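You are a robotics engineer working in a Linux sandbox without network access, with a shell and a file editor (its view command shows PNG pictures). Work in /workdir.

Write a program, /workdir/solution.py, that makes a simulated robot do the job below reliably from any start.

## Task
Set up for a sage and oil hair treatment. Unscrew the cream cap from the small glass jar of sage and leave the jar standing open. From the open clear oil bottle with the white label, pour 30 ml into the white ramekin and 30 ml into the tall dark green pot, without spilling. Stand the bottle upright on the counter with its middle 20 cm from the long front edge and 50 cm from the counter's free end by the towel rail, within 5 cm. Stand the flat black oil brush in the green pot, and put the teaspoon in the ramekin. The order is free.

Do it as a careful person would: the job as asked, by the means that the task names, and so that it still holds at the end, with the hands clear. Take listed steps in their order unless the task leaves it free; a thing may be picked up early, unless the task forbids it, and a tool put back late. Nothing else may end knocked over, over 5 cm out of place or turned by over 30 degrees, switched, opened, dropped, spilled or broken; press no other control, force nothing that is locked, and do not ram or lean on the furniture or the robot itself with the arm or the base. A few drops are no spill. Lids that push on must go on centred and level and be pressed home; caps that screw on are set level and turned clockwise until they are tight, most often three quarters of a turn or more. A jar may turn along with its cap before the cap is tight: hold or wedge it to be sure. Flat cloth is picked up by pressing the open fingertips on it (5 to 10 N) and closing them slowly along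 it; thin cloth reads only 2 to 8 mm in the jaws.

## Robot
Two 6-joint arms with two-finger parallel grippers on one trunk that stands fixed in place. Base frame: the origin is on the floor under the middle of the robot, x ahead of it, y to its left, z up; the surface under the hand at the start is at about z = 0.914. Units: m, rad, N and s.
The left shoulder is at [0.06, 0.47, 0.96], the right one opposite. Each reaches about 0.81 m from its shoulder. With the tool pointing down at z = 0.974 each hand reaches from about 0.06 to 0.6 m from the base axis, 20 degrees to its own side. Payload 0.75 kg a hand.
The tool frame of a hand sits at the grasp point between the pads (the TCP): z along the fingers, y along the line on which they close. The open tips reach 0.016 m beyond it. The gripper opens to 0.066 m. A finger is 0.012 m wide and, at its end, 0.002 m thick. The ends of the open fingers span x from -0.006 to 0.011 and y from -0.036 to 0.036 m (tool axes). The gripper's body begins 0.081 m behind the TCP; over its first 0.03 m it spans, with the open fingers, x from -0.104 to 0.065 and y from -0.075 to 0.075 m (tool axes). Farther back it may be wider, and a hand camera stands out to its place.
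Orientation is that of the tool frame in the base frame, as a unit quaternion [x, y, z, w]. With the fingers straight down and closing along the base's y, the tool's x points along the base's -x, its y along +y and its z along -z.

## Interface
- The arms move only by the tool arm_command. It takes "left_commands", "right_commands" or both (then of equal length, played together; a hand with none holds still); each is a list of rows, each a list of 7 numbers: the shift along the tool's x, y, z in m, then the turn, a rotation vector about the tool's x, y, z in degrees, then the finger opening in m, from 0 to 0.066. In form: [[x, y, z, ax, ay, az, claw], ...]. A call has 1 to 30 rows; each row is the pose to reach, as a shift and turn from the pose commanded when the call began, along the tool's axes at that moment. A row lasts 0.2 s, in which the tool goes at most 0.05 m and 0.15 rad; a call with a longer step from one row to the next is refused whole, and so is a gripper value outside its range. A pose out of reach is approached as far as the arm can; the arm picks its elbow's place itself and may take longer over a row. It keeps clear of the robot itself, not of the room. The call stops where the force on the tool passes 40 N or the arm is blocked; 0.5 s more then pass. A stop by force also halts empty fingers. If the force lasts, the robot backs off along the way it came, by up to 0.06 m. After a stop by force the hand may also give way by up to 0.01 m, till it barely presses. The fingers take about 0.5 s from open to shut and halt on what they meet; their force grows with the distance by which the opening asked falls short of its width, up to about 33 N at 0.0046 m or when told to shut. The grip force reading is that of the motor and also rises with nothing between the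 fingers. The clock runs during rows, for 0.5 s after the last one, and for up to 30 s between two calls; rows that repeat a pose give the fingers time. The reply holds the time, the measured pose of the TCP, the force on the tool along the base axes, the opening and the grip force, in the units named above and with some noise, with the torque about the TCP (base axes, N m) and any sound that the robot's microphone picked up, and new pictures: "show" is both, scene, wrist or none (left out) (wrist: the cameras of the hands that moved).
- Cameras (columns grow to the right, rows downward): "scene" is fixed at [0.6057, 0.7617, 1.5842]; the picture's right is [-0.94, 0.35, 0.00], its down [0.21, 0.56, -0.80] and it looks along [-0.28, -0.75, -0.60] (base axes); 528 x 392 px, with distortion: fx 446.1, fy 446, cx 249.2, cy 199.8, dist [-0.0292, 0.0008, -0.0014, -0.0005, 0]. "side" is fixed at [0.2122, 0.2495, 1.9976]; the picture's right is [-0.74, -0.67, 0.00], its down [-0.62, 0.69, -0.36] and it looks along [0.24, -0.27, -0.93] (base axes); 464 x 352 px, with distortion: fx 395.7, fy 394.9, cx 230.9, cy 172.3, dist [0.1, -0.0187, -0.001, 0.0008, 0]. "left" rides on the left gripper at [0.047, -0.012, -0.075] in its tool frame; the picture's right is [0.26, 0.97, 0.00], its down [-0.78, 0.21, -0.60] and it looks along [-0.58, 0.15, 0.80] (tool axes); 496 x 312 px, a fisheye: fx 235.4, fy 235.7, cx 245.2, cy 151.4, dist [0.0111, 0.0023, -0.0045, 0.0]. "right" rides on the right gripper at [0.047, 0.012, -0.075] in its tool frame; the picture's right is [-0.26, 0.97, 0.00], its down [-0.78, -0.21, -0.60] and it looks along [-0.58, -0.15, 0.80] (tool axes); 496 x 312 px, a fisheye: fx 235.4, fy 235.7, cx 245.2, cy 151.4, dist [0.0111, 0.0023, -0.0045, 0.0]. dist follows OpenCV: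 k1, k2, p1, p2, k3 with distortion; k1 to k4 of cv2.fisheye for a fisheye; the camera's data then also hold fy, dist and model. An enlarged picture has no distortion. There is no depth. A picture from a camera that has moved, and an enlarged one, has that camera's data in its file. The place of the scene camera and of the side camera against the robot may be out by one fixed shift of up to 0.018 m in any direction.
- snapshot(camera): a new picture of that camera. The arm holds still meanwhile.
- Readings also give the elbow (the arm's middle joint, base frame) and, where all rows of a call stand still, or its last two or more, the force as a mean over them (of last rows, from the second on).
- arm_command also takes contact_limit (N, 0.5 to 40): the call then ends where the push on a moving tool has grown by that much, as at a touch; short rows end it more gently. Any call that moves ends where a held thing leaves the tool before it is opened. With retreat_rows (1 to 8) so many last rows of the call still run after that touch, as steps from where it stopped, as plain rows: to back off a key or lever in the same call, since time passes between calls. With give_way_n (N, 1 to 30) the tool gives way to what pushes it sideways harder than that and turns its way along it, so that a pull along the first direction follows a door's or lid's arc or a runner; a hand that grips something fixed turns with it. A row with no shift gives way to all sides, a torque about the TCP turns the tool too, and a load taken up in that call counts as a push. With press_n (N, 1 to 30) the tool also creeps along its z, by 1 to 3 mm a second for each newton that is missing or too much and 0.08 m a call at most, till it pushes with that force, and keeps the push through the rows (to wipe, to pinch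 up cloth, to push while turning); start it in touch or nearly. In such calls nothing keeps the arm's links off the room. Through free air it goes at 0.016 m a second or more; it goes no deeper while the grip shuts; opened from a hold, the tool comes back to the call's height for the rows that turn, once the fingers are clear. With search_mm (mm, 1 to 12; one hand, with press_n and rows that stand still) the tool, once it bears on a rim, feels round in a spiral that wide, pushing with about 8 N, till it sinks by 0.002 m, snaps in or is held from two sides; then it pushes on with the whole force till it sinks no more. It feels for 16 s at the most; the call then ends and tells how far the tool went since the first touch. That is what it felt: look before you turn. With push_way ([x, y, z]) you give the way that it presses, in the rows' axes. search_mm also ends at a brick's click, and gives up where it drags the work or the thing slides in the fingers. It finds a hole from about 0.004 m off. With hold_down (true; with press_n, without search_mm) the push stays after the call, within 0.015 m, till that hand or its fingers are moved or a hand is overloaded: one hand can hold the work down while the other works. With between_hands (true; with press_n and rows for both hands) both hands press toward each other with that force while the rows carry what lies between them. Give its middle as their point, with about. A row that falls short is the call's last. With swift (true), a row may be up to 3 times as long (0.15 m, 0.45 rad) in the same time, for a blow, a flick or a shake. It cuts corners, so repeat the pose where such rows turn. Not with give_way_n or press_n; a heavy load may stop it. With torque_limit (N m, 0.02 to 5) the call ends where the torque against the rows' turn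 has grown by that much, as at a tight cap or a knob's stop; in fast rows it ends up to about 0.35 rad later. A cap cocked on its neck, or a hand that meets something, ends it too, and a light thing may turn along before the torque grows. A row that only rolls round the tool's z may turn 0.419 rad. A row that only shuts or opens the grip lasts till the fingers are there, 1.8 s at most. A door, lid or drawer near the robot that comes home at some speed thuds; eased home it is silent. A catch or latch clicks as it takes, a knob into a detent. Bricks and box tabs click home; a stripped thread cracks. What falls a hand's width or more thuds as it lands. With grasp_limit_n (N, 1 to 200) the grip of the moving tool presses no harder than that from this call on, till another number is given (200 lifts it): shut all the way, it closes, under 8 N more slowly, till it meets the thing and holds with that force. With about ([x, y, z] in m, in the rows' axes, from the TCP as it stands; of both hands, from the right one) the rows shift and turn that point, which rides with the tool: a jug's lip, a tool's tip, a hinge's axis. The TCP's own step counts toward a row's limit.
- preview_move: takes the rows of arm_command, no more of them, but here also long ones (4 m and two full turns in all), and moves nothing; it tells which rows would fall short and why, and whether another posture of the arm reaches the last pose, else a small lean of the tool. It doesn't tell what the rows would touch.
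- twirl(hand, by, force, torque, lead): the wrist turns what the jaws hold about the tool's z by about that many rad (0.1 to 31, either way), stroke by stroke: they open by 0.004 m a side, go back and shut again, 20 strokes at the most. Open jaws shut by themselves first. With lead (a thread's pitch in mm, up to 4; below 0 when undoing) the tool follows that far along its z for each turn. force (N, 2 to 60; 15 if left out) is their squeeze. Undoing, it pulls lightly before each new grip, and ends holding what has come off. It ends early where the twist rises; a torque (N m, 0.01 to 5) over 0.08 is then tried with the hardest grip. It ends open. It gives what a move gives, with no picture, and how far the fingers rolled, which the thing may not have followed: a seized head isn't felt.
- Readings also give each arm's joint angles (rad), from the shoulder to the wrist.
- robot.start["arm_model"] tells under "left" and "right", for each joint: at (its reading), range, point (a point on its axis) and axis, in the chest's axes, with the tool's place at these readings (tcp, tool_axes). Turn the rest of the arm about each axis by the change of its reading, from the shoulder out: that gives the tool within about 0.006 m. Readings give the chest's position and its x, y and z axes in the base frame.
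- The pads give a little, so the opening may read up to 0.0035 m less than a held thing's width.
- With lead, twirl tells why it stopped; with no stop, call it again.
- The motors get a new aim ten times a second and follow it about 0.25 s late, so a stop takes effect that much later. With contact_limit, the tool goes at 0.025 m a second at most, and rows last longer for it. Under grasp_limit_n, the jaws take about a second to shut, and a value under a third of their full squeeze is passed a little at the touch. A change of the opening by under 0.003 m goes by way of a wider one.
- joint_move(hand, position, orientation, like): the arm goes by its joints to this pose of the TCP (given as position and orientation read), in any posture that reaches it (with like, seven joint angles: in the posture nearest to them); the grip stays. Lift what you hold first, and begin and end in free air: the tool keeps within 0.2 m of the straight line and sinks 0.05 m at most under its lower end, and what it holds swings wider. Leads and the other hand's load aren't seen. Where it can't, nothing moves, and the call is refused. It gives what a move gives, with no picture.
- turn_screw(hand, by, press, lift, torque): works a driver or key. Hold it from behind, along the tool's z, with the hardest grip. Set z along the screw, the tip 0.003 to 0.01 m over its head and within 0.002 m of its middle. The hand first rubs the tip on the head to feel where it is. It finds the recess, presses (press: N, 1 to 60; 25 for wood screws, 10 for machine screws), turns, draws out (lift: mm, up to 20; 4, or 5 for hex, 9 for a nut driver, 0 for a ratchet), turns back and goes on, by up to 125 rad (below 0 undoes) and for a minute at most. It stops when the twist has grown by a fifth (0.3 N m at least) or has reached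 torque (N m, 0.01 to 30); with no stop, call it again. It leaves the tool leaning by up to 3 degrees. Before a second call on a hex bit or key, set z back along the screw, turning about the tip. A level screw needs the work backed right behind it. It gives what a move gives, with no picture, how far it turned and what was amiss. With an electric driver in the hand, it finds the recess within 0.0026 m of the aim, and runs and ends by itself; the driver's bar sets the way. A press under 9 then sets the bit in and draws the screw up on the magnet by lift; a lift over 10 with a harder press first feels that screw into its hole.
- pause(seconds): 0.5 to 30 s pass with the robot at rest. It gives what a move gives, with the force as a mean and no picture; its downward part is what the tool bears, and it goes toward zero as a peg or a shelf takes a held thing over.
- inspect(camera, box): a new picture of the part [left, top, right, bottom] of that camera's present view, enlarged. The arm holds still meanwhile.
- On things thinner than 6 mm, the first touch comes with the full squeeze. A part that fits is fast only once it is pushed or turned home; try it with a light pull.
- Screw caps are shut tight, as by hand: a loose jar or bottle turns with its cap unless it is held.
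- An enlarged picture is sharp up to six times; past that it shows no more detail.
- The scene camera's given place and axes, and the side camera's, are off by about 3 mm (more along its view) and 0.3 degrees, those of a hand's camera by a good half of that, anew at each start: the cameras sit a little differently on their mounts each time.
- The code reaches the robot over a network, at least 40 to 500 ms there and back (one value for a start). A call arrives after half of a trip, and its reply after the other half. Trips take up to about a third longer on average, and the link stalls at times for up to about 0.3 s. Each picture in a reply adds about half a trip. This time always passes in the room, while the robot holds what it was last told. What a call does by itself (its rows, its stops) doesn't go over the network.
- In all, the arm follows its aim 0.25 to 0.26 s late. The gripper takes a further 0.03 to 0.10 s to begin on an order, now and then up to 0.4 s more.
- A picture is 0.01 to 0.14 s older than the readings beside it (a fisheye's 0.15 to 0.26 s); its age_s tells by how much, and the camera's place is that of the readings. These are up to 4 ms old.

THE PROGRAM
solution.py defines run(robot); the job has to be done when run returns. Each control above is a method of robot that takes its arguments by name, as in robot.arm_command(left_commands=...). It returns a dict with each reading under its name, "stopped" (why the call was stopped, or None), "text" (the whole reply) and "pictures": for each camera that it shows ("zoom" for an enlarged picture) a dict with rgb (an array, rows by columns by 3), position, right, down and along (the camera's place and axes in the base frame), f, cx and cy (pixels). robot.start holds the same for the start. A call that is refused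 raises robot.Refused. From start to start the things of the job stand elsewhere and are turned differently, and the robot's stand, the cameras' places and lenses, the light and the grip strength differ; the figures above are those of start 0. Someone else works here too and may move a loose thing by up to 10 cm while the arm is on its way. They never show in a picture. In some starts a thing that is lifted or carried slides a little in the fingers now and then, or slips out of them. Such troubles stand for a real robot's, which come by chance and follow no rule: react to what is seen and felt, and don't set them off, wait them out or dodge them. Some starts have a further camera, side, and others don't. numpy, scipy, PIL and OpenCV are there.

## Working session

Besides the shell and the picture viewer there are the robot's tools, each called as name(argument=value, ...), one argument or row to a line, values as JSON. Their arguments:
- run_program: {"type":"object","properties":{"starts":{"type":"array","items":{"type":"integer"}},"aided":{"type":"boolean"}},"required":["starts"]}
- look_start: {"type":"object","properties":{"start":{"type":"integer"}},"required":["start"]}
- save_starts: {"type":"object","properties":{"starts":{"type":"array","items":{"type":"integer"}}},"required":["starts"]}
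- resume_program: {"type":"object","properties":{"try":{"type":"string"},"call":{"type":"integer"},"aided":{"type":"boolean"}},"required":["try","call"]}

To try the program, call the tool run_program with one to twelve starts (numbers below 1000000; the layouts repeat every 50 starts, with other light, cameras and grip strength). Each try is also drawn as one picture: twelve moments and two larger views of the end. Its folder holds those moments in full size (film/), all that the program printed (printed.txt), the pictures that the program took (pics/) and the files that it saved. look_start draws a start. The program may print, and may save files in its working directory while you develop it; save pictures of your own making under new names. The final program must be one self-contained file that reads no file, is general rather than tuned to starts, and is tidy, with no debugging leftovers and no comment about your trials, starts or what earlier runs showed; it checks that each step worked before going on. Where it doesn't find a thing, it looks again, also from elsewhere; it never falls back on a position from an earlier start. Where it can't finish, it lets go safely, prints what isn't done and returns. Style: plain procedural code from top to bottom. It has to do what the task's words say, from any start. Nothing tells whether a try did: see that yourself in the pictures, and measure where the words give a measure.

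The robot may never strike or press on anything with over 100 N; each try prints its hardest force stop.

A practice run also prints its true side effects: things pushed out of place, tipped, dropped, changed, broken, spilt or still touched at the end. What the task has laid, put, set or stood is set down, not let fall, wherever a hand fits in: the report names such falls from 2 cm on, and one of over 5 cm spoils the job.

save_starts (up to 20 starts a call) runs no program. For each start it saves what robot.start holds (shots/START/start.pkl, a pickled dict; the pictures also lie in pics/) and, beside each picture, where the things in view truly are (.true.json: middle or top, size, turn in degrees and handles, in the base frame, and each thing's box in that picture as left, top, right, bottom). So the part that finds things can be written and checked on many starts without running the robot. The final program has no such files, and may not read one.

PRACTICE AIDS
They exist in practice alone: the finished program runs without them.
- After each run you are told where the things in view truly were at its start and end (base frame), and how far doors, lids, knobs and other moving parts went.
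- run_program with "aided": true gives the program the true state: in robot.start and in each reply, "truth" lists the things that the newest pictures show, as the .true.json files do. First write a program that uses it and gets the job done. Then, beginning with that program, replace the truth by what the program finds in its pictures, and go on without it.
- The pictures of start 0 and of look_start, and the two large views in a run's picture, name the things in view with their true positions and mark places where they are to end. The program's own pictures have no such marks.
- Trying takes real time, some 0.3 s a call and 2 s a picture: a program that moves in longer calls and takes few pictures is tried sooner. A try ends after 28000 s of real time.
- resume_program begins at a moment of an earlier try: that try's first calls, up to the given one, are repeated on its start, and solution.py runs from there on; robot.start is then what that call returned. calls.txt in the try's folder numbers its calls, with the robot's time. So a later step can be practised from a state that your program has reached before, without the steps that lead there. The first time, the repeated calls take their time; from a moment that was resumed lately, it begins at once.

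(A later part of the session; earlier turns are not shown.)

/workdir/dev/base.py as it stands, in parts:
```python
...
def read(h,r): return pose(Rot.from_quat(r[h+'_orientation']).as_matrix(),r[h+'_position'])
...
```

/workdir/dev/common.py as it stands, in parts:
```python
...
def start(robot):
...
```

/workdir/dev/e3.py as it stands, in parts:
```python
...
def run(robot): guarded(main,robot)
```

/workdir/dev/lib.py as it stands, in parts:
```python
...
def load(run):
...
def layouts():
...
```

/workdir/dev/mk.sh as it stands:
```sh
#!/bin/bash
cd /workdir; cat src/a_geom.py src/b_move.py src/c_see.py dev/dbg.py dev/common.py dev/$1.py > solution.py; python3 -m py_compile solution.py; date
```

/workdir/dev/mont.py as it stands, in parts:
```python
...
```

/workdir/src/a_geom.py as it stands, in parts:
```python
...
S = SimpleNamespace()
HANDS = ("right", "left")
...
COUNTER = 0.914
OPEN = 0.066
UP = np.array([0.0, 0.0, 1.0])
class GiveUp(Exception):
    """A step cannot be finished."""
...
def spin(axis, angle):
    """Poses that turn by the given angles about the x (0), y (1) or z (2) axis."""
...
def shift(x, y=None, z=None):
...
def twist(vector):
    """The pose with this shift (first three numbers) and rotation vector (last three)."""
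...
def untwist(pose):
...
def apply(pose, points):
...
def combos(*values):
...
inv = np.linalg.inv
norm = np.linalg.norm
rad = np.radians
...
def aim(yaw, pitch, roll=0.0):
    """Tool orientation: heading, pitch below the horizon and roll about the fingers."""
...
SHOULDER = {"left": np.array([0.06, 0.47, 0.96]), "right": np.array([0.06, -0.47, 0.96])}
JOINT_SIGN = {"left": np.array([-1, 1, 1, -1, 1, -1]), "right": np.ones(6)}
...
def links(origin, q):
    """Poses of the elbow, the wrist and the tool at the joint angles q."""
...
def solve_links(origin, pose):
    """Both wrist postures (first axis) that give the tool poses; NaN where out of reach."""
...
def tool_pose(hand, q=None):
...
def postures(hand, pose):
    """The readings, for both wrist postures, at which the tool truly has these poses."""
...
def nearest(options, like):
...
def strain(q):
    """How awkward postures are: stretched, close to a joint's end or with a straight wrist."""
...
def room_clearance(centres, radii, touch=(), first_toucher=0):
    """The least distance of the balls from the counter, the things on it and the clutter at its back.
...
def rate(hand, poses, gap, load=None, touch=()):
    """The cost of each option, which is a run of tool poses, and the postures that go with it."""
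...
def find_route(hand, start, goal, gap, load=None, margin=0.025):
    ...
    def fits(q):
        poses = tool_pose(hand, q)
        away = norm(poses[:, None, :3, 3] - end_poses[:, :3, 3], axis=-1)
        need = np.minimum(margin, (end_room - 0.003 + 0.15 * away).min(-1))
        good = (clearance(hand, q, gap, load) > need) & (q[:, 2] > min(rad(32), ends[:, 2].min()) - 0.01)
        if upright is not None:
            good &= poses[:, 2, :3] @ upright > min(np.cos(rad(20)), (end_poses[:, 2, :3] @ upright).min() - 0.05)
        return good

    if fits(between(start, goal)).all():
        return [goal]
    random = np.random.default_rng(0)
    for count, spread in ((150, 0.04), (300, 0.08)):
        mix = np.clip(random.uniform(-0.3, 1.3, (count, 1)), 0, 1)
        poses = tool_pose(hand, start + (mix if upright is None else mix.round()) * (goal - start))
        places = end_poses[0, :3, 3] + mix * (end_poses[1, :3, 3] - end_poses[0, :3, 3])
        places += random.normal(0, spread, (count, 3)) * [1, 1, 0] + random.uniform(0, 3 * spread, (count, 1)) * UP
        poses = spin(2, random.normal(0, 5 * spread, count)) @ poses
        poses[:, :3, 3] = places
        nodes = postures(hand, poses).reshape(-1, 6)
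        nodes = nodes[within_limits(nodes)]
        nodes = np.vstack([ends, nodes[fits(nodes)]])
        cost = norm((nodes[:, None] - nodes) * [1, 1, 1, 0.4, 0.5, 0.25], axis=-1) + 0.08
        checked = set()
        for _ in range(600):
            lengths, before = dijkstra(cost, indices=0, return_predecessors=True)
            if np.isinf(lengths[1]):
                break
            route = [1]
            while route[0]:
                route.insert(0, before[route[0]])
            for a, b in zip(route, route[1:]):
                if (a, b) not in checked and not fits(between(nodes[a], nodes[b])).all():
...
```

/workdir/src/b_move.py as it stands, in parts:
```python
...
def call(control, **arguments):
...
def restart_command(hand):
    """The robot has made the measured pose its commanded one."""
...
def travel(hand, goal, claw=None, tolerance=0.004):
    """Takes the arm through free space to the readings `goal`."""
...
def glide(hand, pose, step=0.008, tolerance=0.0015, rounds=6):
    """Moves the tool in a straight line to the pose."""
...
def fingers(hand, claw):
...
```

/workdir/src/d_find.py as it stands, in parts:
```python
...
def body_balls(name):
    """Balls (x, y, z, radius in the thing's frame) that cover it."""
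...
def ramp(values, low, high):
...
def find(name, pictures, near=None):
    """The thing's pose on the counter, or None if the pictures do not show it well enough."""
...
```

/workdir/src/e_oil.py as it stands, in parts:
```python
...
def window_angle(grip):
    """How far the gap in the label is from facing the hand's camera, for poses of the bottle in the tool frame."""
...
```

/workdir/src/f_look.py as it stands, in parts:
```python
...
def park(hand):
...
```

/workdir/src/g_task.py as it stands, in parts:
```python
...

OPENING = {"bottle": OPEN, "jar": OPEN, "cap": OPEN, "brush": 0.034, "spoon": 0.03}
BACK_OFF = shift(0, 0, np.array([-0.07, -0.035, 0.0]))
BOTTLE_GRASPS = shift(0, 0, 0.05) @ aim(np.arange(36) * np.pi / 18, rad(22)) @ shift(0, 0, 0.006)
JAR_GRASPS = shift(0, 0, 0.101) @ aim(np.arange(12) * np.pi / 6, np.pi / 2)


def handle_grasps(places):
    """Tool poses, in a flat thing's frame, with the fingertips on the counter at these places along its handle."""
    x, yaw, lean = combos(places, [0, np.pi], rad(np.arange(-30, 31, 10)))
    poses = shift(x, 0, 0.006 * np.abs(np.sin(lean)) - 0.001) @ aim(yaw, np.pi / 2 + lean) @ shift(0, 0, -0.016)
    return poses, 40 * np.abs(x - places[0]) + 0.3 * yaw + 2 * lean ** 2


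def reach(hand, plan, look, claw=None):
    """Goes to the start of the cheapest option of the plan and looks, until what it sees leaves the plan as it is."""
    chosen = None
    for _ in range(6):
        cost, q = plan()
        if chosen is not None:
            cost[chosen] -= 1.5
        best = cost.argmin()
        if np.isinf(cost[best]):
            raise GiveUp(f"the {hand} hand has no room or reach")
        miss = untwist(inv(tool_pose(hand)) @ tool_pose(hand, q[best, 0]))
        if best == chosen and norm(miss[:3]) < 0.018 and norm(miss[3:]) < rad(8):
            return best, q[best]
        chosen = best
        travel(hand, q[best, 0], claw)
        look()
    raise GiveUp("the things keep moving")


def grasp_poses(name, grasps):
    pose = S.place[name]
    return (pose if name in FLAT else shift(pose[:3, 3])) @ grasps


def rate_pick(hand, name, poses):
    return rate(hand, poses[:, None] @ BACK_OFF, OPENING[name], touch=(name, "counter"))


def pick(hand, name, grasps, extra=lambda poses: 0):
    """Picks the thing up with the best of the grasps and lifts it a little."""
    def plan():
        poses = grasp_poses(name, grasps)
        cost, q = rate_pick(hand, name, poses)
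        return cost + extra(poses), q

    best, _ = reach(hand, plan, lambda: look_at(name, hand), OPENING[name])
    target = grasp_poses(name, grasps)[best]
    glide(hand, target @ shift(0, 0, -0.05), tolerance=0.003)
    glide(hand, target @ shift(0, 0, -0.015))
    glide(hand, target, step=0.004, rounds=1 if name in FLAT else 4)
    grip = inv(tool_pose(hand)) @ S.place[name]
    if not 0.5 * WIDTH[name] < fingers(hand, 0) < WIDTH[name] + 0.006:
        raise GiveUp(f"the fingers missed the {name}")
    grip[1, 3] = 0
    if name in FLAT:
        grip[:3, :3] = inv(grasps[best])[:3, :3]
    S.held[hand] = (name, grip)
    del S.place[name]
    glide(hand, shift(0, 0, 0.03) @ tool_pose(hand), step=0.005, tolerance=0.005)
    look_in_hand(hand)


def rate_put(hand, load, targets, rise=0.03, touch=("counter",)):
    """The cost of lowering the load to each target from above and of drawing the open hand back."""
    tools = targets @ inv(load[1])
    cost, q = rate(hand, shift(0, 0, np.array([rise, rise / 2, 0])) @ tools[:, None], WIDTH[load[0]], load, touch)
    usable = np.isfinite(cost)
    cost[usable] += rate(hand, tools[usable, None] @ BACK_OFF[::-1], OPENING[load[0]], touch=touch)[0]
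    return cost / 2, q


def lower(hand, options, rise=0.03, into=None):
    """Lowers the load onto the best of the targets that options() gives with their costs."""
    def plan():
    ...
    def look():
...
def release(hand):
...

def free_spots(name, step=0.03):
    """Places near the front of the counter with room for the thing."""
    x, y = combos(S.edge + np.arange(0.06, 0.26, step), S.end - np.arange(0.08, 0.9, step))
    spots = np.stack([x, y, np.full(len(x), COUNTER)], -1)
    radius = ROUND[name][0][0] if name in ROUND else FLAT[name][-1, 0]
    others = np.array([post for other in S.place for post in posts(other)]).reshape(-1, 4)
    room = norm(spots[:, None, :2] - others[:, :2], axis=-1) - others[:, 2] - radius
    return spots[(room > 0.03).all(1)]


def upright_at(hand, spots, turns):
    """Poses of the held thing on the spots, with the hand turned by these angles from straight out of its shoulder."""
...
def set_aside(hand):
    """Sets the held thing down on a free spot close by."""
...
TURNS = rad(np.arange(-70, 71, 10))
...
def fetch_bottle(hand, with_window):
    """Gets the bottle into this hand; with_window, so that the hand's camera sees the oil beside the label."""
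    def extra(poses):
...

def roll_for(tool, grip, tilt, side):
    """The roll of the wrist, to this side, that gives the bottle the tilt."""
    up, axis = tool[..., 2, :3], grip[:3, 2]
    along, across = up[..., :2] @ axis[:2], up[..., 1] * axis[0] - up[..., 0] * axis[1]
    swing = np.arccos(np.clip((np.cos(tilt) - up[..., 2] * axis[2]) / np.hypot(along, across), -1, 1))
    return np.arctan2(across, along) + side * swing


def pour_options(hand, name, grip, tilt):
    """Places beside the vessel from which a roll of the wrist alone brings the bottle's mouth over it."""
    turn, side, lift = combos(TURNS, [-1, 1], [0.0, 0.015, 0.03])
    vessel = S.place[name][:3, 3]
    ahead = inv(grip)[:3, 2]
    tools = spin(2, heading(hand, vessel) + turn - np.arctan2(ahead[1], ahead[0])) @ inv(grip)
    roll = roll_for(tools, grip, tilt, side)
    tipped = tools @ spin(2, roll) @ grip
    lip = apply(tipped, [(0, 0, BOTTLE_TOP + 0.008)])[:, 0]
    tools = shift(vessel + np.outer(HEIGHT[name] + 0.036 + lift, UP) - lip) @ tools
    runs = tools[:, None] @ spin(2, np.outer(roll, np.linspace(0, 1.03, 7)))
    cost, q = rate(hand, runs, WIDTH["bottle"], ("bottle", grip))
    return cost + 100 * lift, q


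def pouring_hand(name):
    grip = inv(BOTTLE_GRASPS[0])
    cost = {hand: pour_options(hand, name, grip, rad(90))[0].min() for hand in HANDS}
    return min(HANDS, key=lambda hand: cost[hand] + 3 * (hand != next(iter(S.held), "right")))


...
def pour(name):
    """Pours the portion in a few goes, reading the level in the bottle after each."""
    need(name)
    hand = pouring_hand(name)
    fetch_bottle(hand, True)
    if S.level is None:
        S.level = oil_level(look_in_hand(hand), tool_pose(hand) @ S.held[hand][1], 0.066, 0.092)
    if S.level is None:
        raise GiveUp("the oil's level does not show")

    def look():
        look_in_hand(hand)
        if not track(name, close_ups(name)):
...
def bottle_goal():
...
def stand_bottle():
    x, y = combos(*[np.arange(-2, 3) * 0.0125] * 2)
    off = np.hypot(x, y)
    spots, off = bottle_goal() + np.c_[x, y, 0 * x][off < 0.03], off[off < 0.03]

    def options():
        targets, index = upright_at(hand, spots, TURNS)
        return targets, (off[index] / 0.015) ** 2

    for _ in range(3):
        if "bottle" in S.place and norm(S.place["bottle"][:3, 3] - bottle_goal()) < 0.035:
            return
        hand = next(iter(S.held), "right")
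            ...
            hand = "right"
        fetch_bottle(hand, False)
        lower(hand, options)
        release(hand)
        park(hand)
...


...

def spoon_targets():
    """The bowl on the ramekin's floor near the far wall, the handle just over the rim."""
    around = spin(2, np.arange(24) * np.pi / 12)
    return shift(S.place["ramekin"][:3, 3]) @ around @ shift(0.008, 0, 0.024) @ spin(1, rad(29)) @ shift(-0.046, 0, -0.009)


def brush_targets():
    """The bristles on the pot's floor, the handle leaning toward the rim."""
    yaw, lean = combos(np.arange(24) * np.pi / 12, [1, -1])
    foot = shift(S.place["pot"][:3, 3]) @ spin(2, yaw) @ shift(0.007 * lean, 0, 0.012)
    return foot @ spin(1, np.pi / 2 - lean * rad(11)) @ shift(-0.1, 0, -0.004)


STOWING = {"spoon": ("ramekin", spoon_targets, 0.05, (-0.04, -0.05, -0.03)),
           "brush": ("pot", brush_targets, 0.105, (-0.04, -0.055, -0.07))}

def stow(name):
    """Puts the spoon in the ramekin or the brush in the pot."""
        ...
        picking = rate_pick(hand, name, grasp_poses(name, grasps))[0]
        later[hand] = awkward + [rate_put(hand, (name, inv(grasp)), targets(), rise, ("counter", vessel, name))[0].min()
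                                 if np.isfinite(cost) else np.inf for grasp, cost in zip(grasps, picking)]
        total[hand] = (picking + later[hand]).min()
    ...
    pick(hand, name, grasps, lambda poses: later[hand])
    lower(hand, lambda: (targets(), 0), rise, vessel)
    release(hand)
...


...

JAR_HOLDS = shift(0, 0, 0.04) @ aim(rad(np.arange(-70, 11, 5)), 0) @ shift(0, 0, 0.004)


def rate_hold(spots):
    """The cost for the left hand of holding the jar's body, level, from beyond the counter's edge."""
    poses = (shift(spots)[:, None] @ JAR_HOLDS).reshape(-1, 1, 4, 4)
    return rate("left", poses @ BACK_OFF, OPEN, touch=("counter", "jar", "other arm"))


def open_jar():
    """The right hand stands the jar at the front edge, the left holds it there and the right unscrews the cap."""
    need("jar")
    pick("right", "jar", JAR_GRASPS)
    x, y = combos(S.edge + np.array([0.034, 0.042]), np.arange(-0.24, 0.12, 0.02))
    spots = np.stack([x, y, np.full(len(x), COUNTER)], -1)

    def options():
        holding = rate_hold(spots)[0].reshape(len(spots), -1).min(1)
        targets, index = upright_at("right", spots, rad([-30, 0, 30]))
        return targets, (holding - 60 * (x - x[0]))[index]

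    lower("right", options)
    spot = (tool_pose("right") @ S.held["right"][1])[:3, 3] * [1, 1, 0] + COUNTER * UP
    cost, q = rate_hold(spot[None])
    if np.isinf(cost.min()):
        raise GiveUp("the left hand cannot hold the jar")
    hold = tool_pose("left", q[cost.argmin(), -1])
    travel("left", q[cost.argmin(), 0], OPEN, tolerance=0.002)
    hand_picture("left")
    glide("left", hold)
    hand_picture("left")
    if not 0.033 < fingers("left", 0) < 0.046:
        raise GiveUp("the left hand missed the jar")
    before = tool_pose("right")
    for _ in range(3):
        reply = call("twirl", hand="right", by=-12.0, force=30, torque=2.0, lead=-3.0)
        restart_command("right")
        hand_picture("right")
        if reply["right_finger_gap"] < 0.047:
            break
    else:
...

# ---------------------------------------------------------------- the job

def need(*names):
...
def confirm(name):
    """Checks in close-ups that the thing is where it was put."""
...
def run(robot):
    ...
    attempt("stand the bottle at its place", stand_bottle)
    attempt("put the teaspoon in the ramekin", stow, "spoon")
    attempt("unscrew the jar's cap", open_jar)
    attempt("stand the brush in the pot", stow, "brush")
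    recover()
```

```bash
cd /workdir; cat > dev/plan.py <<'EOF'
# kinematic dry run of the task layer with perfect perception: python3 dev/plan.py first last [verbose]
exec(open('/workdir/dev/lib.py').read())
import time,io,contextlib,traceback
class Fake:
    class Refused(Exception): pass
    def __init__(s):
        s.start=pickle.load(open('/workdir/shots/0/start.pkl','rb'))
        s.r={k:v for k,v in s.start.items() if k not in('pictures','arm_model')}; s.r['text']=''; s.calls=0; s.width=.04
        s.q={h:np.array(s.r[h+'_joint angles'])[[0,1,3,4,5,6]]*JOINT_SIGN[h] for h in HANDS}
    def arm_command(s,**kw):
        s.calls+=1
        for h in HANDS:
            rows=kw.get(h+'_commands')
            if not rows: continue
            assert len(rows)<=30
            T0=links(SHOULDER[h],s.q[h])[2]; P=T0
            for row in rows:
                T=T0@twist(np.r_[row[:3],np.radians(row[3:6])]); d=untwist(inv(P)@T); P=T
                assert norm(d[:3])<=.05 and norm(d[3:])<=.15,d
                s.q[h]=nearest(solve_links(SHOULDER[h],T),s.q[h]); assert not np.isnan(s.q[h]).any()
            s.r=dict(s.r); q=s.q[h]*JOINT_SIGN[h]; s.r[h+'_joint angles']=[q[0],q[1],0,*q[2:]]; s.r[h+'_position']=T[:3,3]; s.r[h+'_orientation']=Rotation.from_matrix(T[:3,:3]).as_quat()
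            s.r[h+'_finger_gap']=rows[-1][6] or s.width; s.r['clock']+=.2*len(rows)+.5
        return s.r
    def pause(s,seconds): s.r['clock']+=seconds; return s.r
    def twirl(s,**kw): s.r['clock']+=20; return s.r
DEAD_BAND=DEAD_BAND*1e-9
def sag(q): return np.zeros(6)
def survey():
    S.edge,S.end=L['edge'],L['end']
    for k,(x,y,yaw) in L['place'].items(): S.place[k]=shift(x,y,COUNTER)@spin(2,yaw*(k!='bottle'))
def look_at(name,hand):
    S.robot.width=WIDTH[name]-.002
    if name=='bottle' and not S.label_known: S.label_known=True; S.place[name]=S.place[name]@spin(2,YAW)
def look_in_hand(hand): pass
def look_over(): pass
def hand_picture(hand): pass
def close_ups(name): return []
def track(name,p): return True
def oil_level(p,pose,low,high): return .0785 if S.level is None else None
_reach=reach
def reach(hand,plan,look,claw=None):
    n=[0]
    def lk(): n[0]+=1; look()
    b,q=_reach(hand,plan,lk,claw); who=sys._getframe(1).f_code.co_name
    if who=='lower': who=sys._getframe(2).f_code.co_name
    if who=='pick': who='pick_'+sys._getframe(1).f_locals['name']
    if n[0]: EV.append(f"{hand[0].upper()}{who[:9]}:{plan()[0][b]:.1f}"+'*'*(n[0]-1)); 
    if VERB: print(hand,who,np.degrees(q[[0,-1]]).round())
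    return b,q
VERB=len(sys.argv)>3
for n in range(int(sys.argv[1]),int(sys.argv[2])+1):
    L=layouts()[n%50]; YAW=np.random.default_rng(n).uniform(0,6.28) if n>=50 else L['place']['bottle'][2]; EV=[]; t0=time.time(); out=io.StringIO(); vars(S).clear(); R=Fake()
    try:
        with contextlib.redirect_stdout(sys.stdout if VERB else out): run(R)
    except Exception: EV.append(traceback.format_exc()[-500:])
    print(n,f"{R.r['clock']:.0f}s {time.time()-t0:.0f}c",' '.join(EV),' '.join(dict.fromkeys(out.getvalue().split('\n')))[:300],flush=True)
EOF
export OMP_NUM_THREADS=1 OPENBLAS_NUM_THREADS=1; timeout 500 python3 dev/plan.py 0 3
```

```text
0 177s 3c Rpick_bott:0.9 Rpour:1.7 Rpour:1.7 Rpour:1.3 Rpour:1.3 Rstand_bot:0.8 Rpick_spoo:0.8 Rstow:0.0 Lpick_brus:0.2 Lstow:0.0 While trying to unscrew the jar's cap: the right hand has no room or reach. Not done: unscrew the jar's cap. 
1 248s 5c Rpick_bott:1.6 Rpour:1.7 Rpour:1.7 Rpour:1.3 Rpour:1.3 Rstand_bot:0.8 Rpick_spoo:1.1 Rstow:0.5 Rpick_jar:0.0 Ropen_jar:1.1 Rset_aside:0.7 Lpick_brus:0.8 Lstow:0.1 
2 239s 5c Rpick_bott:0.8 Rpour:1.7 Rpour:1.7 Rpour:1.3 Rpour:1.3 Rstand_bot:0.8 Rpick_spoo:1.4 Rstow:0.0 Rpick_jar:0.0 Ropen_jar:1.1 Rset_aside:0.7 Lpick_brus:0.4 Lstow:0.0 
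3 193s 3c Rpick_bott:0.8 Rpour:1.7 Rpour:1.7 Rhand_over:2.1 Lpick_bott:0.8 Lpour:1.3 Lpour:1.3 Lhand_over:2.3 Rpick_bott:0.8 Rstand_bot:0.8 Lpick_brus:0.3 Lstow:0.0 While trying to put the teaspoon in the ramekin: the right hand has no room or reach. Not done: put the teaspoon in the ramekin. While trying to unscrew the jar's cap: the right hand has no room or reach. Not done: unscrew the jar's cap. 
```

```bash
cd /workdir; python3 - <<'EOF'
p='src/g_task.py'; s=open(p).read()
s=s.replace('''JAR_GRASPS = shift(0, 0, 0.101) @ aim(np.arange(12) * np.pi / 6, np.pi / 2)
''','''JAR_GRASPS = shift(0, 0, 0.093) @ aim(*combos(np.arange(24) * np.pi / 12, rad([80, 65, 50])))
''')
s=s.replace('''def pick(hand, name, grasps, extra=lambda poses: 0):
    """Picks the thing up with the best of the grasps and lifts it a little."""
    def plan():
        poses = grasp_poses(name, grasps)
        cost, q = rate_pick(hand, name, poses)
        return cost + extra(poses), q

    best, _ = reach(hand, plan, lambda: look_at(name, hand), OPENING[name])
    target = grasp_poses(name, grasps)[best]
    glide(hand, target @ shift(0, 0, -0.05), tolerance=0.003)
    glide(hand, target @ shift(0, 0, -0.015))
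    glide(hand, target, step=0.004, rounds=1 if name in FLAT else 4)
    grip = inv(tool_pose(hand)) @ S.place[name]
    if not 0.5 * WIDTH[name] < fingers(hand, 0) < WIDTH[name] + 0.006:
        raise GiveUp(f"the fingers missed the {name}")
    grip[1, 3] = 0
    if name in FLAT:
        grip[:3, :3] = inv(grasps[best])[:3, :3]
    S.held[hand] = (name, grip)
    del S.place[name]
''','''def grasp(hand, name, grasps, extra=lambda poses: 0, way_in=BACK_OFF):
    """Shuts the fingers on the thing with the best of the grasps. Gives the thing's pose in the tool frame."""
    def plan():
        poses = grasp_poses(name, grasps)
        cost, q = rate_pick(hand, name, poses, way_in)
        return cost + extra(poses), q

    best, _ = reach(hand, plan, lambda: look_at(name, hand), OPENING[name])
    target = grasp_poses(name, grasps)[best]
    glide(hand, target @ way_in[0], tolerance=0.005)
    glide(hand, target @ shift(0, 0, -0.015 if name in FLAT else -0.035))
    glide(hand, target, step=0.005, rounds=1 if name in FLAT else 4)
    grip = inv(tool_pose(hand)) @ S.place[name]
    if not 0.5 * WIDTH[name] < fingers(hand, 0) < WIDTH[name] + 0.006:
        raise GiveUp(f"the fingers missed the {name}")
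    grip[1, 3] = 0
    if name in FLAT:
        grip[:3, :3] = inv(grasps[best])[:3, :3]
    return grip


def pick(hand, name, grasps, extra=lambda poses: 0):
    S.held[hand] = (name, grasp(hand, name, grasps, extra))
    del S.place[name]
''')
s=s.replace('''def rate_pick(hand, name, poses):
    return rate(hand, poses[:, None] @ BACK_OFF, OPENING[name], touch=(name, "counter"))''','''def rate_pick(hand, name, poses, way_in=BACK_OFF):
    return rate(hand, poses[:, None] @ way_in, OPENING[name], touch=(name, "counter"))''')
a=s.index('JAR_HOLDS ='); b=s.index('# ---------------------------------------------------------------- the job')
s=s[:a]+'''JAR_HOLDS = shift(0, 0, 0.04) @ aim(rad(np.arange(-70, 11, 5)), 0) @ shift(0, 0, 0.004)
CAP_GRASPS = shift(0, 0, 0.101) @ aim(rad(np.arange(-30, 91, 15)), np.pi / 2)
CAP_WAY_IN = shift(0, 0, np.array([-0.04, 0.0]))


def rate_workplace(spots):
    """The cost of holding the jar level from beyond the counter's edge with the left hand, and of turning its cap."""
    def least(hand, grasps, way_in):
        poses = (shift(spots)[:, None] @ grasps).reshape(-1, 4, 4)
        return rate_pick(hand, "jar", poses, way_in)[0].reshape(len(spots), -1).min(1)

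    return least("left", JAR_HOLDS, BACK_OFF) + least("right", CAP_GRASPS, CAP_WAY_IN)


def open_jar():
    """The right hand stands the jar at the front edge, the left holds it there and the right unscrews the cap."""
    need("jar")
    x, y = combos(S.edge + np.array([0.034, 0.042]), np.arange(-0.26, 0.12, 0.02))
    spots = np.stack([x, y, np.full(len(x), COUNTER)], -1)

    def options():
        targets, index = upright_at("right", spots, rad([-40, -20, 0, 20, 40]))
        return targets, (rate_workplace(spots) - 60 * (x - x[0]))[index]

    if rate_workplace(S.place["jar"][None, :3, 3])[0] > 8:
        pick("right", "jar", JAR_GRASPS)
        lower("right", options)
        release("right")
    grasp("left", "jar", JAR_HOLDS)
    grip = grasp("right", "jar", CAP_GRASPS, way_in=CAP_WAY_IN)
    for _ in range(3):
        reply = call("twirl", hand="right", by=-12.0, force=30, torque=2.0, lead=-3.0)
        restart_command("right")
        hand_picture("right")
        if reply["right_finger_gap"] < 0.047:
            break
    else:
        raise GiveUp("the cap does not come off")
    fingers("right", 0)
    S.held["right"] = ("cap", grip @ shift(0, 0, JAR_TOP - CAP_HEIGHT))
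    S.place["open jar"] = S.place.pop("jar")
    glide("right", shift(0, 0, 0.03) @ tool_pose("right"), step=0.004, tolerance=0.005)
    look_in_hand("right")
    hand_picture("left")
    fingers("left", OPEN)
    glide("left", tool_pose("left") @ BACK_OFF[0], tolerance=0.01)
    park("left")
    set_aside("right")
    park("right")
    confirm("open jar")
    confirm("cap")


'''+s[b:]
open(p,'w').write(s)
p='dev/plan.py'; s=open(p).read()
s=s.replace("if who=='pick': who='pick_'+","if who=='grasp': who='g_'+")
open(p,'w').write(s)
EOF
cat > dev/pl.sh <<'EOF'
export OMP_NUM_THREADS=1 OPENBLAS_NUM_THREADS=1; cd /workdir
o=${1:-0}
(timeout 570 python3 dev/plan.py $o $((o+24)) > v/o1.txt 2>&1) & timeout 570 python3 dev/plan.py $((o+25)) $((o+49)) > v/o2.txt 2>&1; wait; cat v/o1.txt v/o2.txt > v/plan.txt
python3 - <<'E'
import re,collections,numpy as np
D=collections.defaultdict(list); T=[]
for l in open('/workdir/v/plan.txt'):
    m=re.match(r'(\d+) (\d+)s (\d+)c',l)
    if not m: print(l[:200].rstrip()); continue
    T.append([int(m[2]),int(m[3])])
    for k,c in re.findall(r' ([RL]\w+):(-?[\d.]+)',l): D[k].append((float(c),int(m[1])))
    if 'While' in l or 'Trace' in l: print(m[1],re.sub(r'While trying to |Not done[^.]*\.','',l[l.find('While') if 'While' in l else 0:])[:200].rstrip())
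print(np.percentile(T,[0,50,100],axis=0).T)
for k in sorted(D): v=sorted(D[k]); print(k.ljust(11),len(v),v[len(v)//2][0],v[-4:])
E
EOF
bash dev/pl.sh
```

```text
3 put the teaspoon in the ramekin: the right hand has no room or reach.
5 put the teaspoon in the ramekin: the right hand has no room or reach.
6 put the teaspoon in the ramekin: the right hand has no room or reach.
11 put the teaspoon in the ramekin: the right hand has no room or reach.
14 put the teaspoon in the ramekin: the right hand has no room or reach.
18 put the teaspoon in the ramekin: the right hand has no room or reach.
21 put the teaspoon in the ramekin: the right hand has no room or reach.
22 pour 30 ml into the ramekin: the right arm finds no free way.
25 put the teaspoon in the ramekin: the right hand has no room or reach.
27 put the teaspoon in the ramekin: the right hand has no room or reach.
29 put the teaspoon in the ramekin: the right hand has no room or reach.
31 put the teaspoon in the ramekin: the right hand has no room or reach.
39 put the teaspoon in the ramekin: the right hand has no room or reach.
40 put the teaspoon in the ramekin: the right hand has no room or reach.
46 put the teaspoon in the ramekin: the right hand has no room or reach.
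47 put the teaspoon in the ramekin: the right hand has no room or reach.  unscrew the jar's cap: the right hand has no room or reach.
[[204.  260.5 345. ]
 [  3.    7.   32. ]]
Lg_bottle   24 0.8 [(5.4, 10), (10.9, 31), (13.5, 23), (14.9, 48)]
Lg_brush    49 0.3 [(3.1, 41), (4.7, 16), (4.9, 26), (4.9, 32)]
Lg_jar      49 1.2 [(1.5, 39), (2.1, 3), (3.2, 21), (4.3, 11)]
Lg_spoon    11 1.9 [(2.6, 9), (3.0, 10), (4.6, 37), (5.8, 45)]
Lhand_over  10 2.3 [(2.4, 13), (2.6, 46), (3.1, 48), (3.4, 32)]
Lpour       62 1.3 [(2.0, 10), (2.0, 10), (3.0, 33), (3.0, 33)]
Lstand_bot  14 1.9 [(2.8, 10), (2.8, 18), (4.0, 34), (4.5, 27)]
Lstow       60 0.0 [(2.0, 10), (2.8, 26), (2.8, 32), (4.1, 45)]
Rg_bottle   62 0.9 [(10.8, 22), (10.8, 26), (11.0, 7), (11.1, 11)]
Rg_brush    1 0.6 [(0.6, 38)]
Rg_jar      101 0.0 [(0.1, 6), (0.1, 31), (0.1, 32), (0.1, 45)]
Rg_spoon    24 1.4 [(3.8, 8), (3.8, 49), (4.3, 42), (5.4, 36)]
Rhand_over  23 2.2 [(2.6, 32), (3.3, 34), (4.1, 13), (6.5, 43)]
Ropen_jar   49 1.2 [(2.6, 31), (3.3, 3), (3.7, 21), (5.2, 11)]
Rpour       136 1.7 [(2.6, 25), (2.6, 25), (3.1, 29), (3.1, 29)]
Rset_aside  55 0.7 [(0.8, 6), (1.1, 22), (1.1, 22), (1.1, 22)]
Rstand_bot  36 0.8 [(1.4, 11), (1.5, 24), (2.5, 36), (4.2, 33)]
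Rstow       25 0.5 [(2.1, 15), (2.5, 42), (2.5, 49), (3.2, 36)]
```

```bash
cd /workdir; cat > /tmp/sp.py <<'EOF'
sys_argv=None
import sys; sys.argv=['x','0','-1']
exec(open('/workdir/dev/plan.py').read())
for n in (3,5,6,11,14,18,21,25,27,29,31,39,40,46,47):
    L=layouts()[n]; R=Fake(); vars(S).update(robot=R,reply=R.start,error={h:np.zeros(9) for h in HANDS},place={},held={})
    S.reply=dict(S.reply); survey(); S.place['bottle']=shift(bottle_goal())
    vessel, targets, rise, places = STOWING['spoon']; grasps,aw=handle_grasps(places); out=[]
    for h in HANDS:
        P=grasp_poses('spoon',grasps); pk=rate_pick(h,'spoon',P)[0]
        ik=strain(postures(h,P[:,None]@BACK_OFF)).max(-1).min()
        pt=np.array([rate_put(h,('spoon',inv(g)),targets(),rise,('counter',vessel,'spoon'))[0].min() for g in grasps])
        out+=[h,round(ik,1),pk.min().round(1),pt.min().round(1),(pk+pt).min().round(1)]
    print(n,*out,'spoon',L['place']['spoon'][:2],int(np.degrees(L['place']['spoon'][2])),'ram',L['place']['ramekin'][:2],'pot',L['place']['pot'][:2],round(L['edge'],2))
EOF
python3 /tmp/sp.py
```

```text
3 right 0.0 0.2 inf inf left 0.0 0.3 inf inf spoon [ 0.403 -0.072] -11 ram [ 0.598 -0.019] pot [0.598 0.219] 0.35
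5 right inf inf inf inf left 0.0 0.2 0.5 inf spoon [0.484 0.119] -77 ram [0.587 0.095] pot [0.617 0.229] 0.4
6 right 0.0 0.1 1.1 inf left inf inf 0.2 inf spoon [ 0.388 -0.11 ] 33 ram [0.489 0.039] pot [0.383 0.09 ] 0.3
11 right 0.0 0.6 2.3 inf left inf inf 0.2 inf spoon [ 0.472 -0.062] 56 ram [0.494 0.078] pot [ 0.613 -0.026] 0.4
14 right 0.0 2.1 inf inf left inf inf inf inf spoon [ 0.475 -0.058] 92 ram [0.609 0.009] pot [0.514 0.125] 0.35
18 right 0.0 0.2 0.7 inf left 0.0 1.5 2.2 inf spoon [0.357 0.094] 93 ram [ 0.528 -0.011] pot [0.46  0.107] 0.3
21 right 0.0 0.1 2.1 inf left inf inf inf inf spoon [ 0.426 -0.051] 45 ram [ 0.607 -0.066] pot [0.53  0.065] 0.35
25 right inf inf 3.6 inf left 0.0 0.1 3.1 inf spoon [0.347 0.068] -35 ram [0.561 0.012] pot [0.498 0.129] 0.3
27 right inf inf 0.8 inf left 0.0 0.1 inf inf spoon [0.393 0.059] -36 ram [ 0.534 -0.042] pot [0.537 0.11 ] 0.3
29 right 0.0 2.9 inf inf left 0.0 inf inf inf spoon [0.397 0.069] 88 ram [0.612 0.009] pot [0.469 0.036] 0.35
31 right inf inf inf inf left 0.0 5.1 4.2 inf spoon [0.53  0.166] -96 ram [0.64  0.104] pot [0.644 0.22 ] 0.4
39 right 0.1 0.4 inf inf left 0.1 0.4 inf inf spoon [ 0.437 -0.03 ] 162 ram [0.616 0.003] pot [0.536 0.127] 0.35
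40 right 0.0 0.1 1.4 inf left inf inf 1.1 inf spoon [ 0.419 -0.006] 54 ram [ 0.54  -0.008] pot [0.382 0.119] 0.3
46 right inf inf 1.8 inf left 0.0 0.3 inf inf spoon [0.442 0.038] -174 ram [ 0.547 -0.053] pot [0.527 0.217] 0.3
47 right 0.0 0.2 inf inf left inf inf inf inf spoon [ 0.403 -0.127] 137 ram [ 0.619 -0.048] pot [0.463 0.053] 0.35
```

```bash
cd /workdir; python3 - <<'EOF'
p='src/g_task.py'; s=open(p).read()
a=s.index('def spoon_targets'); b=s.index('STOWING =')
s=s[:a]+'''def spoon_targets():
    """The bowl on the ramekin's floor near the far wall and the handle just over the rim, with each pose's cost."""
    yaw, roll = combos(np.arange(18) * np.pi / 9, rad([0, -20, 20, -40, 40]))
    bowl = shift(S.place["ramekin"][:3, 3]) @ spin(2, yaw) @ shift(0.008, 0, 0.024)
    return bowl @ spin(1, rad(30)) @ spin(0, roll) @ shift(-0.046, 0, -0.009), 3 * roll ** 2


def brush_targets():
    """The bristles on the pot's floor and the handle leaning toward the rim, with each pose's cost."""
    yaw, lean = combos(np.arange(24) * np.pi / 12, [1, -1])
    foot = shift(S.place["pot"][:3, 3]) @ spin(2, yaw) @ shift(0.007 * lean, 0, 0.012)
    return foot @ spin(1, np.pi / 2 - lean * rad(11)) @ shift(-0.1, 0, -0.004), 0.3 * (lean < 0)


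'''+s[b:]
s=s.replace('''        later[hand] = awkward + [rate_put(hand, (name, inv(grasp)), targets(), rise, ("counter", vessel, name))[0].min()
                                 if np.isfinite(cost) else np.inf for grasp, cost in zip(grasps, picking)]''','''        poses, extra = targets()
        later[hand] = awkward + [(rate_put(hand, (name, inv(grasp)), poses, rise, ("counter", vessel, name))[0] + extra).min()
                                 if np.isfinite(cost) else np.inf for grasp, cost in zip(grasps, picking)]''')
s=s.replace("lower(hand, lambda: (targets(), 0), rise, vessel)","lower(hand, targets, rise, vessel)")
open(p,'w').write(s)
EOF
sed -i 's/pt=np.array(\[rate_put(h,(.spoon.,inv(g)),targets(),rise,(.counter.,vessel,.spoon.))\[0\].min()/pt=np.array([(rate_put(h,("spoon",inv(g)),targets()[0],rise,("counter",vessel,"spoon"))[0]+targets()[1]).min()/' /tmp/sp.py; python3 /tmp/sp.py | cut -c1-75; OMP_NUM_THREADS=1 python3 dev/plan.py 22 22 v | head -20;  OMP_NUM_THREADS=1 python3 dev/plan.py 47 47 v | tail -12
```

```text
3 right 0.0 0.2 2.2 2.7 left 0.0 0.3 2.7 inf spoon [ 0.403 -0.072] -11 ram 
5 right inf inf inf inf left 0.0 0.2 0.4 1.8 spoon [0.484 0.119] -77 ram [0
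6 right 0.0 0.1 0.7 1.7 left inf inf 0.2 inf spoon [ 0.388 -0.11 ] 33 ram [
11 right 0.0 0.6 1.8 inf left inf inf 0.2 inf spoon [ 0.472 -0.062] 56 ram 
14 right 0.0 2.1 6.0 inf left inf inf inf inf spoon [ 0.475 -0.058] 92 ram 
18 right 0.0 0.2 0.8 1.9 left 0.0 1.5 1.6 3.3 spoon [0.357 0.094] 93 ram [ 
21 right 0.0 0.1 1.6 2.1 left inf inf inf inf spoon [ 0.426 -0.051] 45 ram 
25 right inf inf 2.1 inf left 0.0 0.1 1.8 2.3 spoon [0.347 0.068] -35 ram [
27 right inf inf 0.7 inf left 0.0 0.1 2.2 2.5 spoon [0.393 0.059] -36 ram [
29 right 0.0 2.9 inf inf left 0.0 inf 7.0 inf spoon [0.397 0.069] 88 ram [0
31 right inf inf inf inf left 0.0 5.1 1.5 7.0 spoon [0.53  0.166] -96 ram [
39 right 0.1 0.4 6.6 7.1 left 0.1 0.4 inf inf spoon [ 0.437 -0.03 ] 162 ram
40 right 0.0 0.1 1.2 1.8 left inf inf 0.9 inf spoon [ 0.419 -0.006] 54 ram 
46 right inf inf 0.8 inf left 0.0 0.3 2.9 3.5 spoon [0.442 0.038] -174 ram 
47 right 0.0 0.2 2.1 2.4 left inf inf inf inf spoon [ 0.403 -0.127] 137 ram
right g_bottle [[   0.   17.  107.   72.   78. -122.]
 [  10.   21.  107.   78.   69. -124.]]
right hand_over [[ 48. -11. 143.  83. -49. -53.]
 [ 48.  -6. 145.  77. -50. -43.]]
right g_bottle [[ -11.   21.  100.   55.  102. -131.]
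 [  -3.   20.  109.   59.   93. -134.]]
While trying to pour 30 ml into the ramekin: the right arm finds no free way.
right set_aside [[  -3.    6.  122.   73.   75. -126.]
 [  -3.   10.  124.   75.   74. -132.]]
right g_bottle [[  -9.   23.   98.   56.  102. -130.]
 [  -1.   21.  106.   60.   92. -132.]]
While trying to pour 30 ml into the ramekin: the right arm finds no free way.
right set_aside [[  -3.    6.  122.   73.   75. -126.]
 [  -3.   10.  124.   75.   74. -132.]]
right g_bottle [[  -9.   23.   98.   56.  102. -130.]
 [  -1.   21.  106.   60.   92. -132.]]
While trying to pour 30 ml into the ramekin: the right arm finds no free way.
right set_aside [[  -3.    6.  122.   73.   75. -126.]
 [  -3.   10.  124.   75.   74. -132.]]
Not done: pour 30 ml into the ramekin.
 [48. 21. 72.  0. 77. -0.]]
left g_jar [[-81.  47.  78. -76. -71.  53.]
 [-75.  52.  66. -75. -64.  58.]]
right g_jar [[ 48.  31.  46.   0. 103. -27.]
 [ 48.  29.  57.   0.  94. -27.]]
right set_aside [[ 39.  19.  83.   0.  78. -30.]
 [ 39.  21.  86.   0.  73. -30.]]
left g_brush [[-32.  28.  62.  -0.  90. 118.]
 [-32.  29.  73.  -0.  78. 118.]]
left stow [[-64.  34.  49.  78.  81.  98.]
 [-64.  36.  67.  81.  77.  79.]]
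47 260s 6c Rg_bottle:1.9 Rpour:1.8 Rpour:1.8 Rpour:1.3 Rpour:1.3 Rstand_bot:0.9 Rg_spoon:2.6 Rstow:2.0 Rg_jar:0.0 Ropen_jar:1.3 Lg_jar:1.3 Rg_jar:0.0 Rset_aside:0.6 Lg_brush:0.3 Lstow:0.0 
```

```bash
cd /workdir; python3 - <<'EOF'
p='src/a_geom.py'; s=open(p).read()
s=s.replace("min(np.cos(rad(20)), (end_poses","min(np.cos(rad(30)), (end_poses")
s=s.replace("for count, spread in ((150, 0.04), (300, 0.08)):","for count, spread in ((150, 0.04), (300, 0.07), (600, 0.1)):")
s=s.replace("poses = spin(2, random.normal(0, 5 * spread, count)) @ poses","poses = spin(2, random.normal(0, 8 * spread, count)) @ poses @ spin(1, random.normal(0, 0.15, count))")
s=s.replace("for _ in range(600):","for _ in range(3 * count):")
open(p,'w').write(s)

p='src/g_task.py'; s=open(p).read()
a=s.index('OPENING ='); b=s.index('def rate_put')
s=s[:a]+'''OPENING = {"bottle": OPEN, "jar": OPEN, "cap": OPEN, "brush": 0.034, "spoon": 0.03}
BACK_OFF = shift(0, 0, np.array([-0.07, -0.035, 0.0]))
CIRCLE = np.arange(24) * np.pi / 12


def handle_grasps(places):
    """Tool poses, in a flat thing's frame, with the fingertips on the counter at these places along its handle."""
    x, yaw, lean = combos(places, [0, np.pi], rad(np.arange(-36, 37, 12)))
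    poses = shift(x, 0, 0.006 * np.abs(np.sin(lean)) - 0.001) @ aim(yaw, np.pi / 2 + lean) @ shift(0, 0, -0.016)
    return poses, 40 * np.abs(x - places[0]) + 0.3 * yaw + 3 * lean ** 2


# For each thing: tool poses in its frame, and their costs.
GRASPS = {
    "bottle": (shift(0, 0, 0.05) @ aim(np.arange(36) * np.pi / 18, rad(22)) @ shift(0, 0, 0.006), 0),
    "jar": (shift(0, 0, 0.093) @ aim(*combos(CIRCLE, rad([80, 65, 50]))), 0),
    "spoon": handle_grasps((-0.04, -0.05, -0.03)),
    "brush": handle_grasps((-0.04, -0.055, -0.07)),
}


def reach(hand, plan, look, claw=None):
    """Goes to the start of the plan's cheapest option and looks, until what it sees leaves that option the best."""
    for looks in range(6):
        cost, q = plan()
        miss = np.nan_to_num(inv(tool_pose(hand)) @ tool_pose(hand, q[:, 0]) - np.eye(4), nan=1)
        here = (norm(miss[:, :3, 3], axis=1) < 0.018) & (norm(miss[:, :3, :3], axis=(1, 2)) < 0.2) & (looks > 0)
        best = (cost - 1.5 * here).argmin()
        if np.isinf(cost[best]):
            raise GiveUp(f"the {hand} hand has no room or reach")
        if here[best]:
            return best, q[best]
        travel(hand, q[best, 0], claw)
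        look()
    raise GiveUp("the things keep moving")


def rate_grasps(hand, name, poses, grasps, way_in=BACK_OFF):
    """The cost of each grasp (last axis) of the thing at each of the poses, and the postures."""
    tools = poses[..., None, :, :] @ grasps
    cost, q = rate(hand, tools.reshape(-1, 1, 4, 4) @ way_in, OPENING[name], touch=(name, "counter"))
    return cost.reshape(tools.shape[:-2]), q


def grasp(hand, name, grasps, extra=lambda: 0, way_in=BACK_OFF):
    """Shuts the fingers on the thing with the best of the grasps. Gives the thing's pose in the tool frame."""
    def plan():
        cost, q = rate_grasps(hand, name, S.place[name], grasps, way_in)
        return cost + extra(), q

    best, _ = reach(hand, plan, lambda: look_at(name, hand), OPENING[name])
    target = S.place[name] @ grasps[best]
    glide(hand, target @ way_in[0], tolerance=0.005)
    glide(hand, target @ shift(0, 0, -0.015 if name in FLAT else -0.035))
    glide(hand, target, step=0.005, rounds=1 if name in FLAT else 4)
    grip = inv(tool_pose(hand)) @ S.place[name]
    if not 0.5 * WIDTH[name] < fingers(hand, 0) < WIDTH[name] + 0.006:
        raise GiveUp(f"the fingers missed the {name}")
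    grip[1, 3] = 0
    if name in FLAT:
        grip[:3, :3] = inv(grasps[best])[:3, :3]
    return grip


def pick(hand, name, suits=lambda grips: 0):
    """Picks the thing up and lifts it a little. suits gives the cost of going on with each pose in the tool frame."""
    grasps, awkward = GRASPS[name]
    S.held[hand] = (name, grasp(hand, name, grasps, lambda: awkward + suits(inv(grasps))))
    del S.place[name]
    glide(hand, shift(0, 0, 0.03) @ tool_pose(hand), step=0.005, tolerance=0.005)
    look_in_hand(hand)


def pick_cost(hand, name, poses, suits=lambda grips: 0):
    grasps, awkward = GRASPS[name]
    extra = awkward + suits(inv(grasps)) + np.zeros(len(grasps))
    usable = extra < 20
    return (rate_grasps(hand, name, poses, grasps[usable])[0] + extra[usable]).min(-1, initial=np.inf)


'''+s[b:]
a=s.index('def free_spots'); b=s.index('def roll_for')
s=s[:a]+'''def standing_on(spots):
    """Poses of a thing on each of the spots, turned every way."""
    return (shift(spots)[:, None] @ spin(2, CIRCLE)).reshape(-1, 4, 4)


def set_aside(hand, taker=None, suits=lambda grips: 0):
    """Sets the held thing down on a free spot close by; with a taker, so that this hand can pick it up well."""
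    name = S.held[hand][0]
    x, y = combos(S.edge + np.arange(0.06, 0.26, 0.03), S.end - np.arange(0.08, 0.9, 0.03))
    spots = np.stack([x, y, np.full(len(x), COUNTER)], -1)
    spots = spots[room_clearance(spots[:, None] + 0.005 * UP, np.zeros(1), ("counter",)) > 0.035]
    cost = 3 * norm(spots - tool_pose(hand)[:3, 3], axis=1)
    for user in {hand, taker or hand}:
        cost += 30 * np.maximum(0, norm(spots - SHOULDER[user], axis=1) - (0.55 if name in FLAT else 0.66))
    best = np.argsort(cost)[:40]
    targets, cost = standing_on(spots[best]), np.repeat(cost[best] / 3, len(CIRCLE))
    over_edge = apply(targets, body_balls(name)[:, :3])[..., 0].min(1) < S.edge + 0.02
    usable = (rate_put(hand, S.held[hand], targets)[0] < 8) & ~over_edge
    if not usable.any():
        raise GiveUp(f"there is no room to set the {name} down")
    targets, cost = targets[usable], cost[usable]
    if taker:
        cost += pick_cost(taker, name, targets, suits)
    best = np.argsort(cost)[:100]
    lower(hand, lambda: (targets[best], cost[best]))
    release(hand)


def fetch(hand, name, suits=lambda grips: 0):
    """Gets the thing into this hand in a way that suits, if need be by setting it down elsewhere first."""
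    for _ in range(6):
        if S.held:
            holder = next(iter(S.held))
            if holder == hand and np.min(suits(S.held[hand][1][None])) < 7:
                return
            set_aside(holder, hand, suits)
            if holder != hand:
                park(holder)
            continue
        need(name)
        cost = {taker: pick_cost(taker, name, S.place[name]) for taker in HANDS}
        if pick_cost(hand, name, S.place[name], suits) < min(cost.values()) + 6:
            pick(hand, name, suits)
        else:
            pick(min(HANDS, key=lambda taker: cost[taker] + (taker != hand)), name)
    raise GiveUp(f"the {name} cannot be taken as needed")


# ---------------------------------------------------------------- the oil

PORTION = 30.0


def window_cost(grips):
    angle = window_angle(grips)
    return S.label_known * (2 * ramp(angle, rad(45), rad(100)) ** 2 + 4 * (angle > rad(98)) + 4 * (angle > rad(106)))


'''+s[b:]
s=s.replace("combos(TURNS, [-1, 1], [0.0, 0.015, 0.03])","combos(rad(np.arange(-70, 71, 10)), [-1, 1], [0.0, 0.015, 0.03])")
s=s.replace("grip = inv(BOTTLE_GRASPS[0])",'grip = inv(GRASPS["bottle"][0][0])')
s=s.replace("fetch_bottle(hand, True)",'fetch(hand, "bottle", window_cost)')
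s=s.replace("fetch_bottle(hand, False)",'fetch(hand, "bottle")')
s=s.replace('''        targets, index = upright_at(hand, spots, TURNS)
        return targets, (off[index] / 0.015) ** 2
''','''        return standing_on(spots), np.repeat((off / 0.015) ** 2, len(CIRCLE))
''')
a=s.index('STOWING ='); b=s.index('    for _ in range(3):\n        reply = call("twirl"')
s=s[:a]+'''def stow(name, vessel, targets, rise):
    """Puts the spoon in the ramekin or the brush in the pot."""
    def suits(hand):
        poses, extra = targets()
        touch = ("counter", vessel, name)
        return lambda grips: np.array([(rate_put(hand, (name, grip), poses, rise, touch)[0] + extra).min() for grip in grips])

    need(name, vessel)
    direct = {hand: pick_cost(hand, name, S.place[name], suits(hand)) for hand in HANDS}
    hand = min(HANDS, key=lambda hand: min(direct[hand], 6 + suits(hand)(inv(GRASPS[name][0])).min()))
    fetch(hand, name, suits(hand))
    lower(hand, targets, rise, vessel)
    release(hand)
    S.stowed.add(name)
    park(hand)
    confirm(name)


# ---------------------------------------------------------------- the jar

JAR_HOLDS = shift(0, 0, 0.04) @ aim(rad(np.arange(-70, 11, 5)), 0) @ shift(0, 0, 0.004)
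CAP_GRASPS = shift(0, 0, 0.101) @ aim(rad(np.arange(-30, 91, 15)), np.pi / 2)
CAP_WAY_IN = shift(0, 0, np.array([-0.04, 0.0]))


def rate_workplace(spots):
    """The cost of holding the jar level from beyond the counter's edge with the left hand, and of turning its cap."""
    return (rate_grasps("left", "jar", shift(spots), JAR_HOLDS)[0].min(-1)
            + rate_grasps("right", "jar", shift(spots), CAP_GRASPS, CAP_WAY_IN)[0].min(-1))


def open_jar():
    """The right hand stands the jar at the front edge, the left holds it there and the right unscrews the cap."""
    def options():
        x, y = combos(S.edge + np.array([0.034, 0.042]), np.arange(-0.26, 0.12, 0.02))
        spots = np.stack([x, y, np.full(len(x), COUNTER)], -1)
        return standing_on(spots), np.repeat(rate_workplace(spots) - 60 * (x - x[0]), len(CIRCLE))

    need("jar")
    if rate_workplace(S.place["jar"][:3, 3]) > 8:
        pick("right", "jar")
        lower("right", options)
        release("right")
    S.place["jar"] = shift(S.place["jar"][:3, 3])
    grasp("left", "jar", JAR_HOLDS)
    grip = grasp("right", "jar", CAP_GRASPS, way_in=CAP_WAY_IN)
'''+s[b:]
s=s.replace('stow, "spoon")','stow, "spoon", "ramekin", spoon_targets, 0.05)').replace('stow, "brush")','stow, "brush", "pot", brush_targets, 0.105)')
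open(p,'w').write(s)
EOF
bash dev/pl.sh
```

```text
11 put the teaspoon in the ramekin: the right hand has no room or reach.
29 put the teaspoon in the ramekin: the spoon cannot be taken as needed.
39 put the teaspoon in the ramekin: the spoon cannot be taken as needed.
[[249.  272.5 489. ]
 [  8.   12.   19. ]]
Lg_bottle   24 0.8 [(5.4, 10), (9.3, 23), (10.8, 31), (15.2, 48)]
Lg_brush    50 0.2 [(3.1, 41), (4.9, 26), (4.9, 32), (5.5, 16)]
Lg_jar      50 1.2 [(1.5, 5), (1.5, 11), (1.5, 31), (1.5, 32)]
Lg_spoon    16 2.1 [(3.0, 42), (3.2, 27), (4.1, 46), (6.0, 31)]
Lpour       62 1.3 [(2.0, 10), (2.0, 10), (3.0, 33), (3.0, 33)]
Lset_aside  10 2.1 [(2.2, 3), (2.2, 46), (2.3, 48), (3.2, 32)]
Lstand_bot  14 1.8 [(2.9, 10), (3.1, 18), (3.8, 34), (4.7, 27)]
Lstow       66 0.0 [(1.8, 42), (1.9, 27), (2.3, 25), (2.8, 46)]
Rg_bottle   59 1.0 [(10.8, 22), (10.8, 26), (11.0, 7), (11.1, 11)]
Rg_jar      100 0.0 [(0.1, 11), (0.1, 31), (0.1, 32), (1.5, 39)]
Rg_spoon    52 0.9 [(3.4, 11), (3.5, 3), (3.8, 8), (5.4, 14)]
Ropen_jar   50 1.3 [(2.1, 5), (2.1, 31), (2.1, 32), (4.1, 39)]
Rpour       138 1.7 [(3.1, 29), (3.1, 29), (5.4, 22), (5.4, 22)]
Rset_aside  93 0.2 [(9.5, 29), (9.5, 29), (9.5, 29), (9.9, 29)]
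Rstand_bot  36 0.8 [(1.5, 24), (1.7, 11), (2.3, 36), (3.8, 33)]
Rstow       32 0.7 [(2.2, 21), (2.3, 49), (2.5, 47), (4.3, 14)]
```

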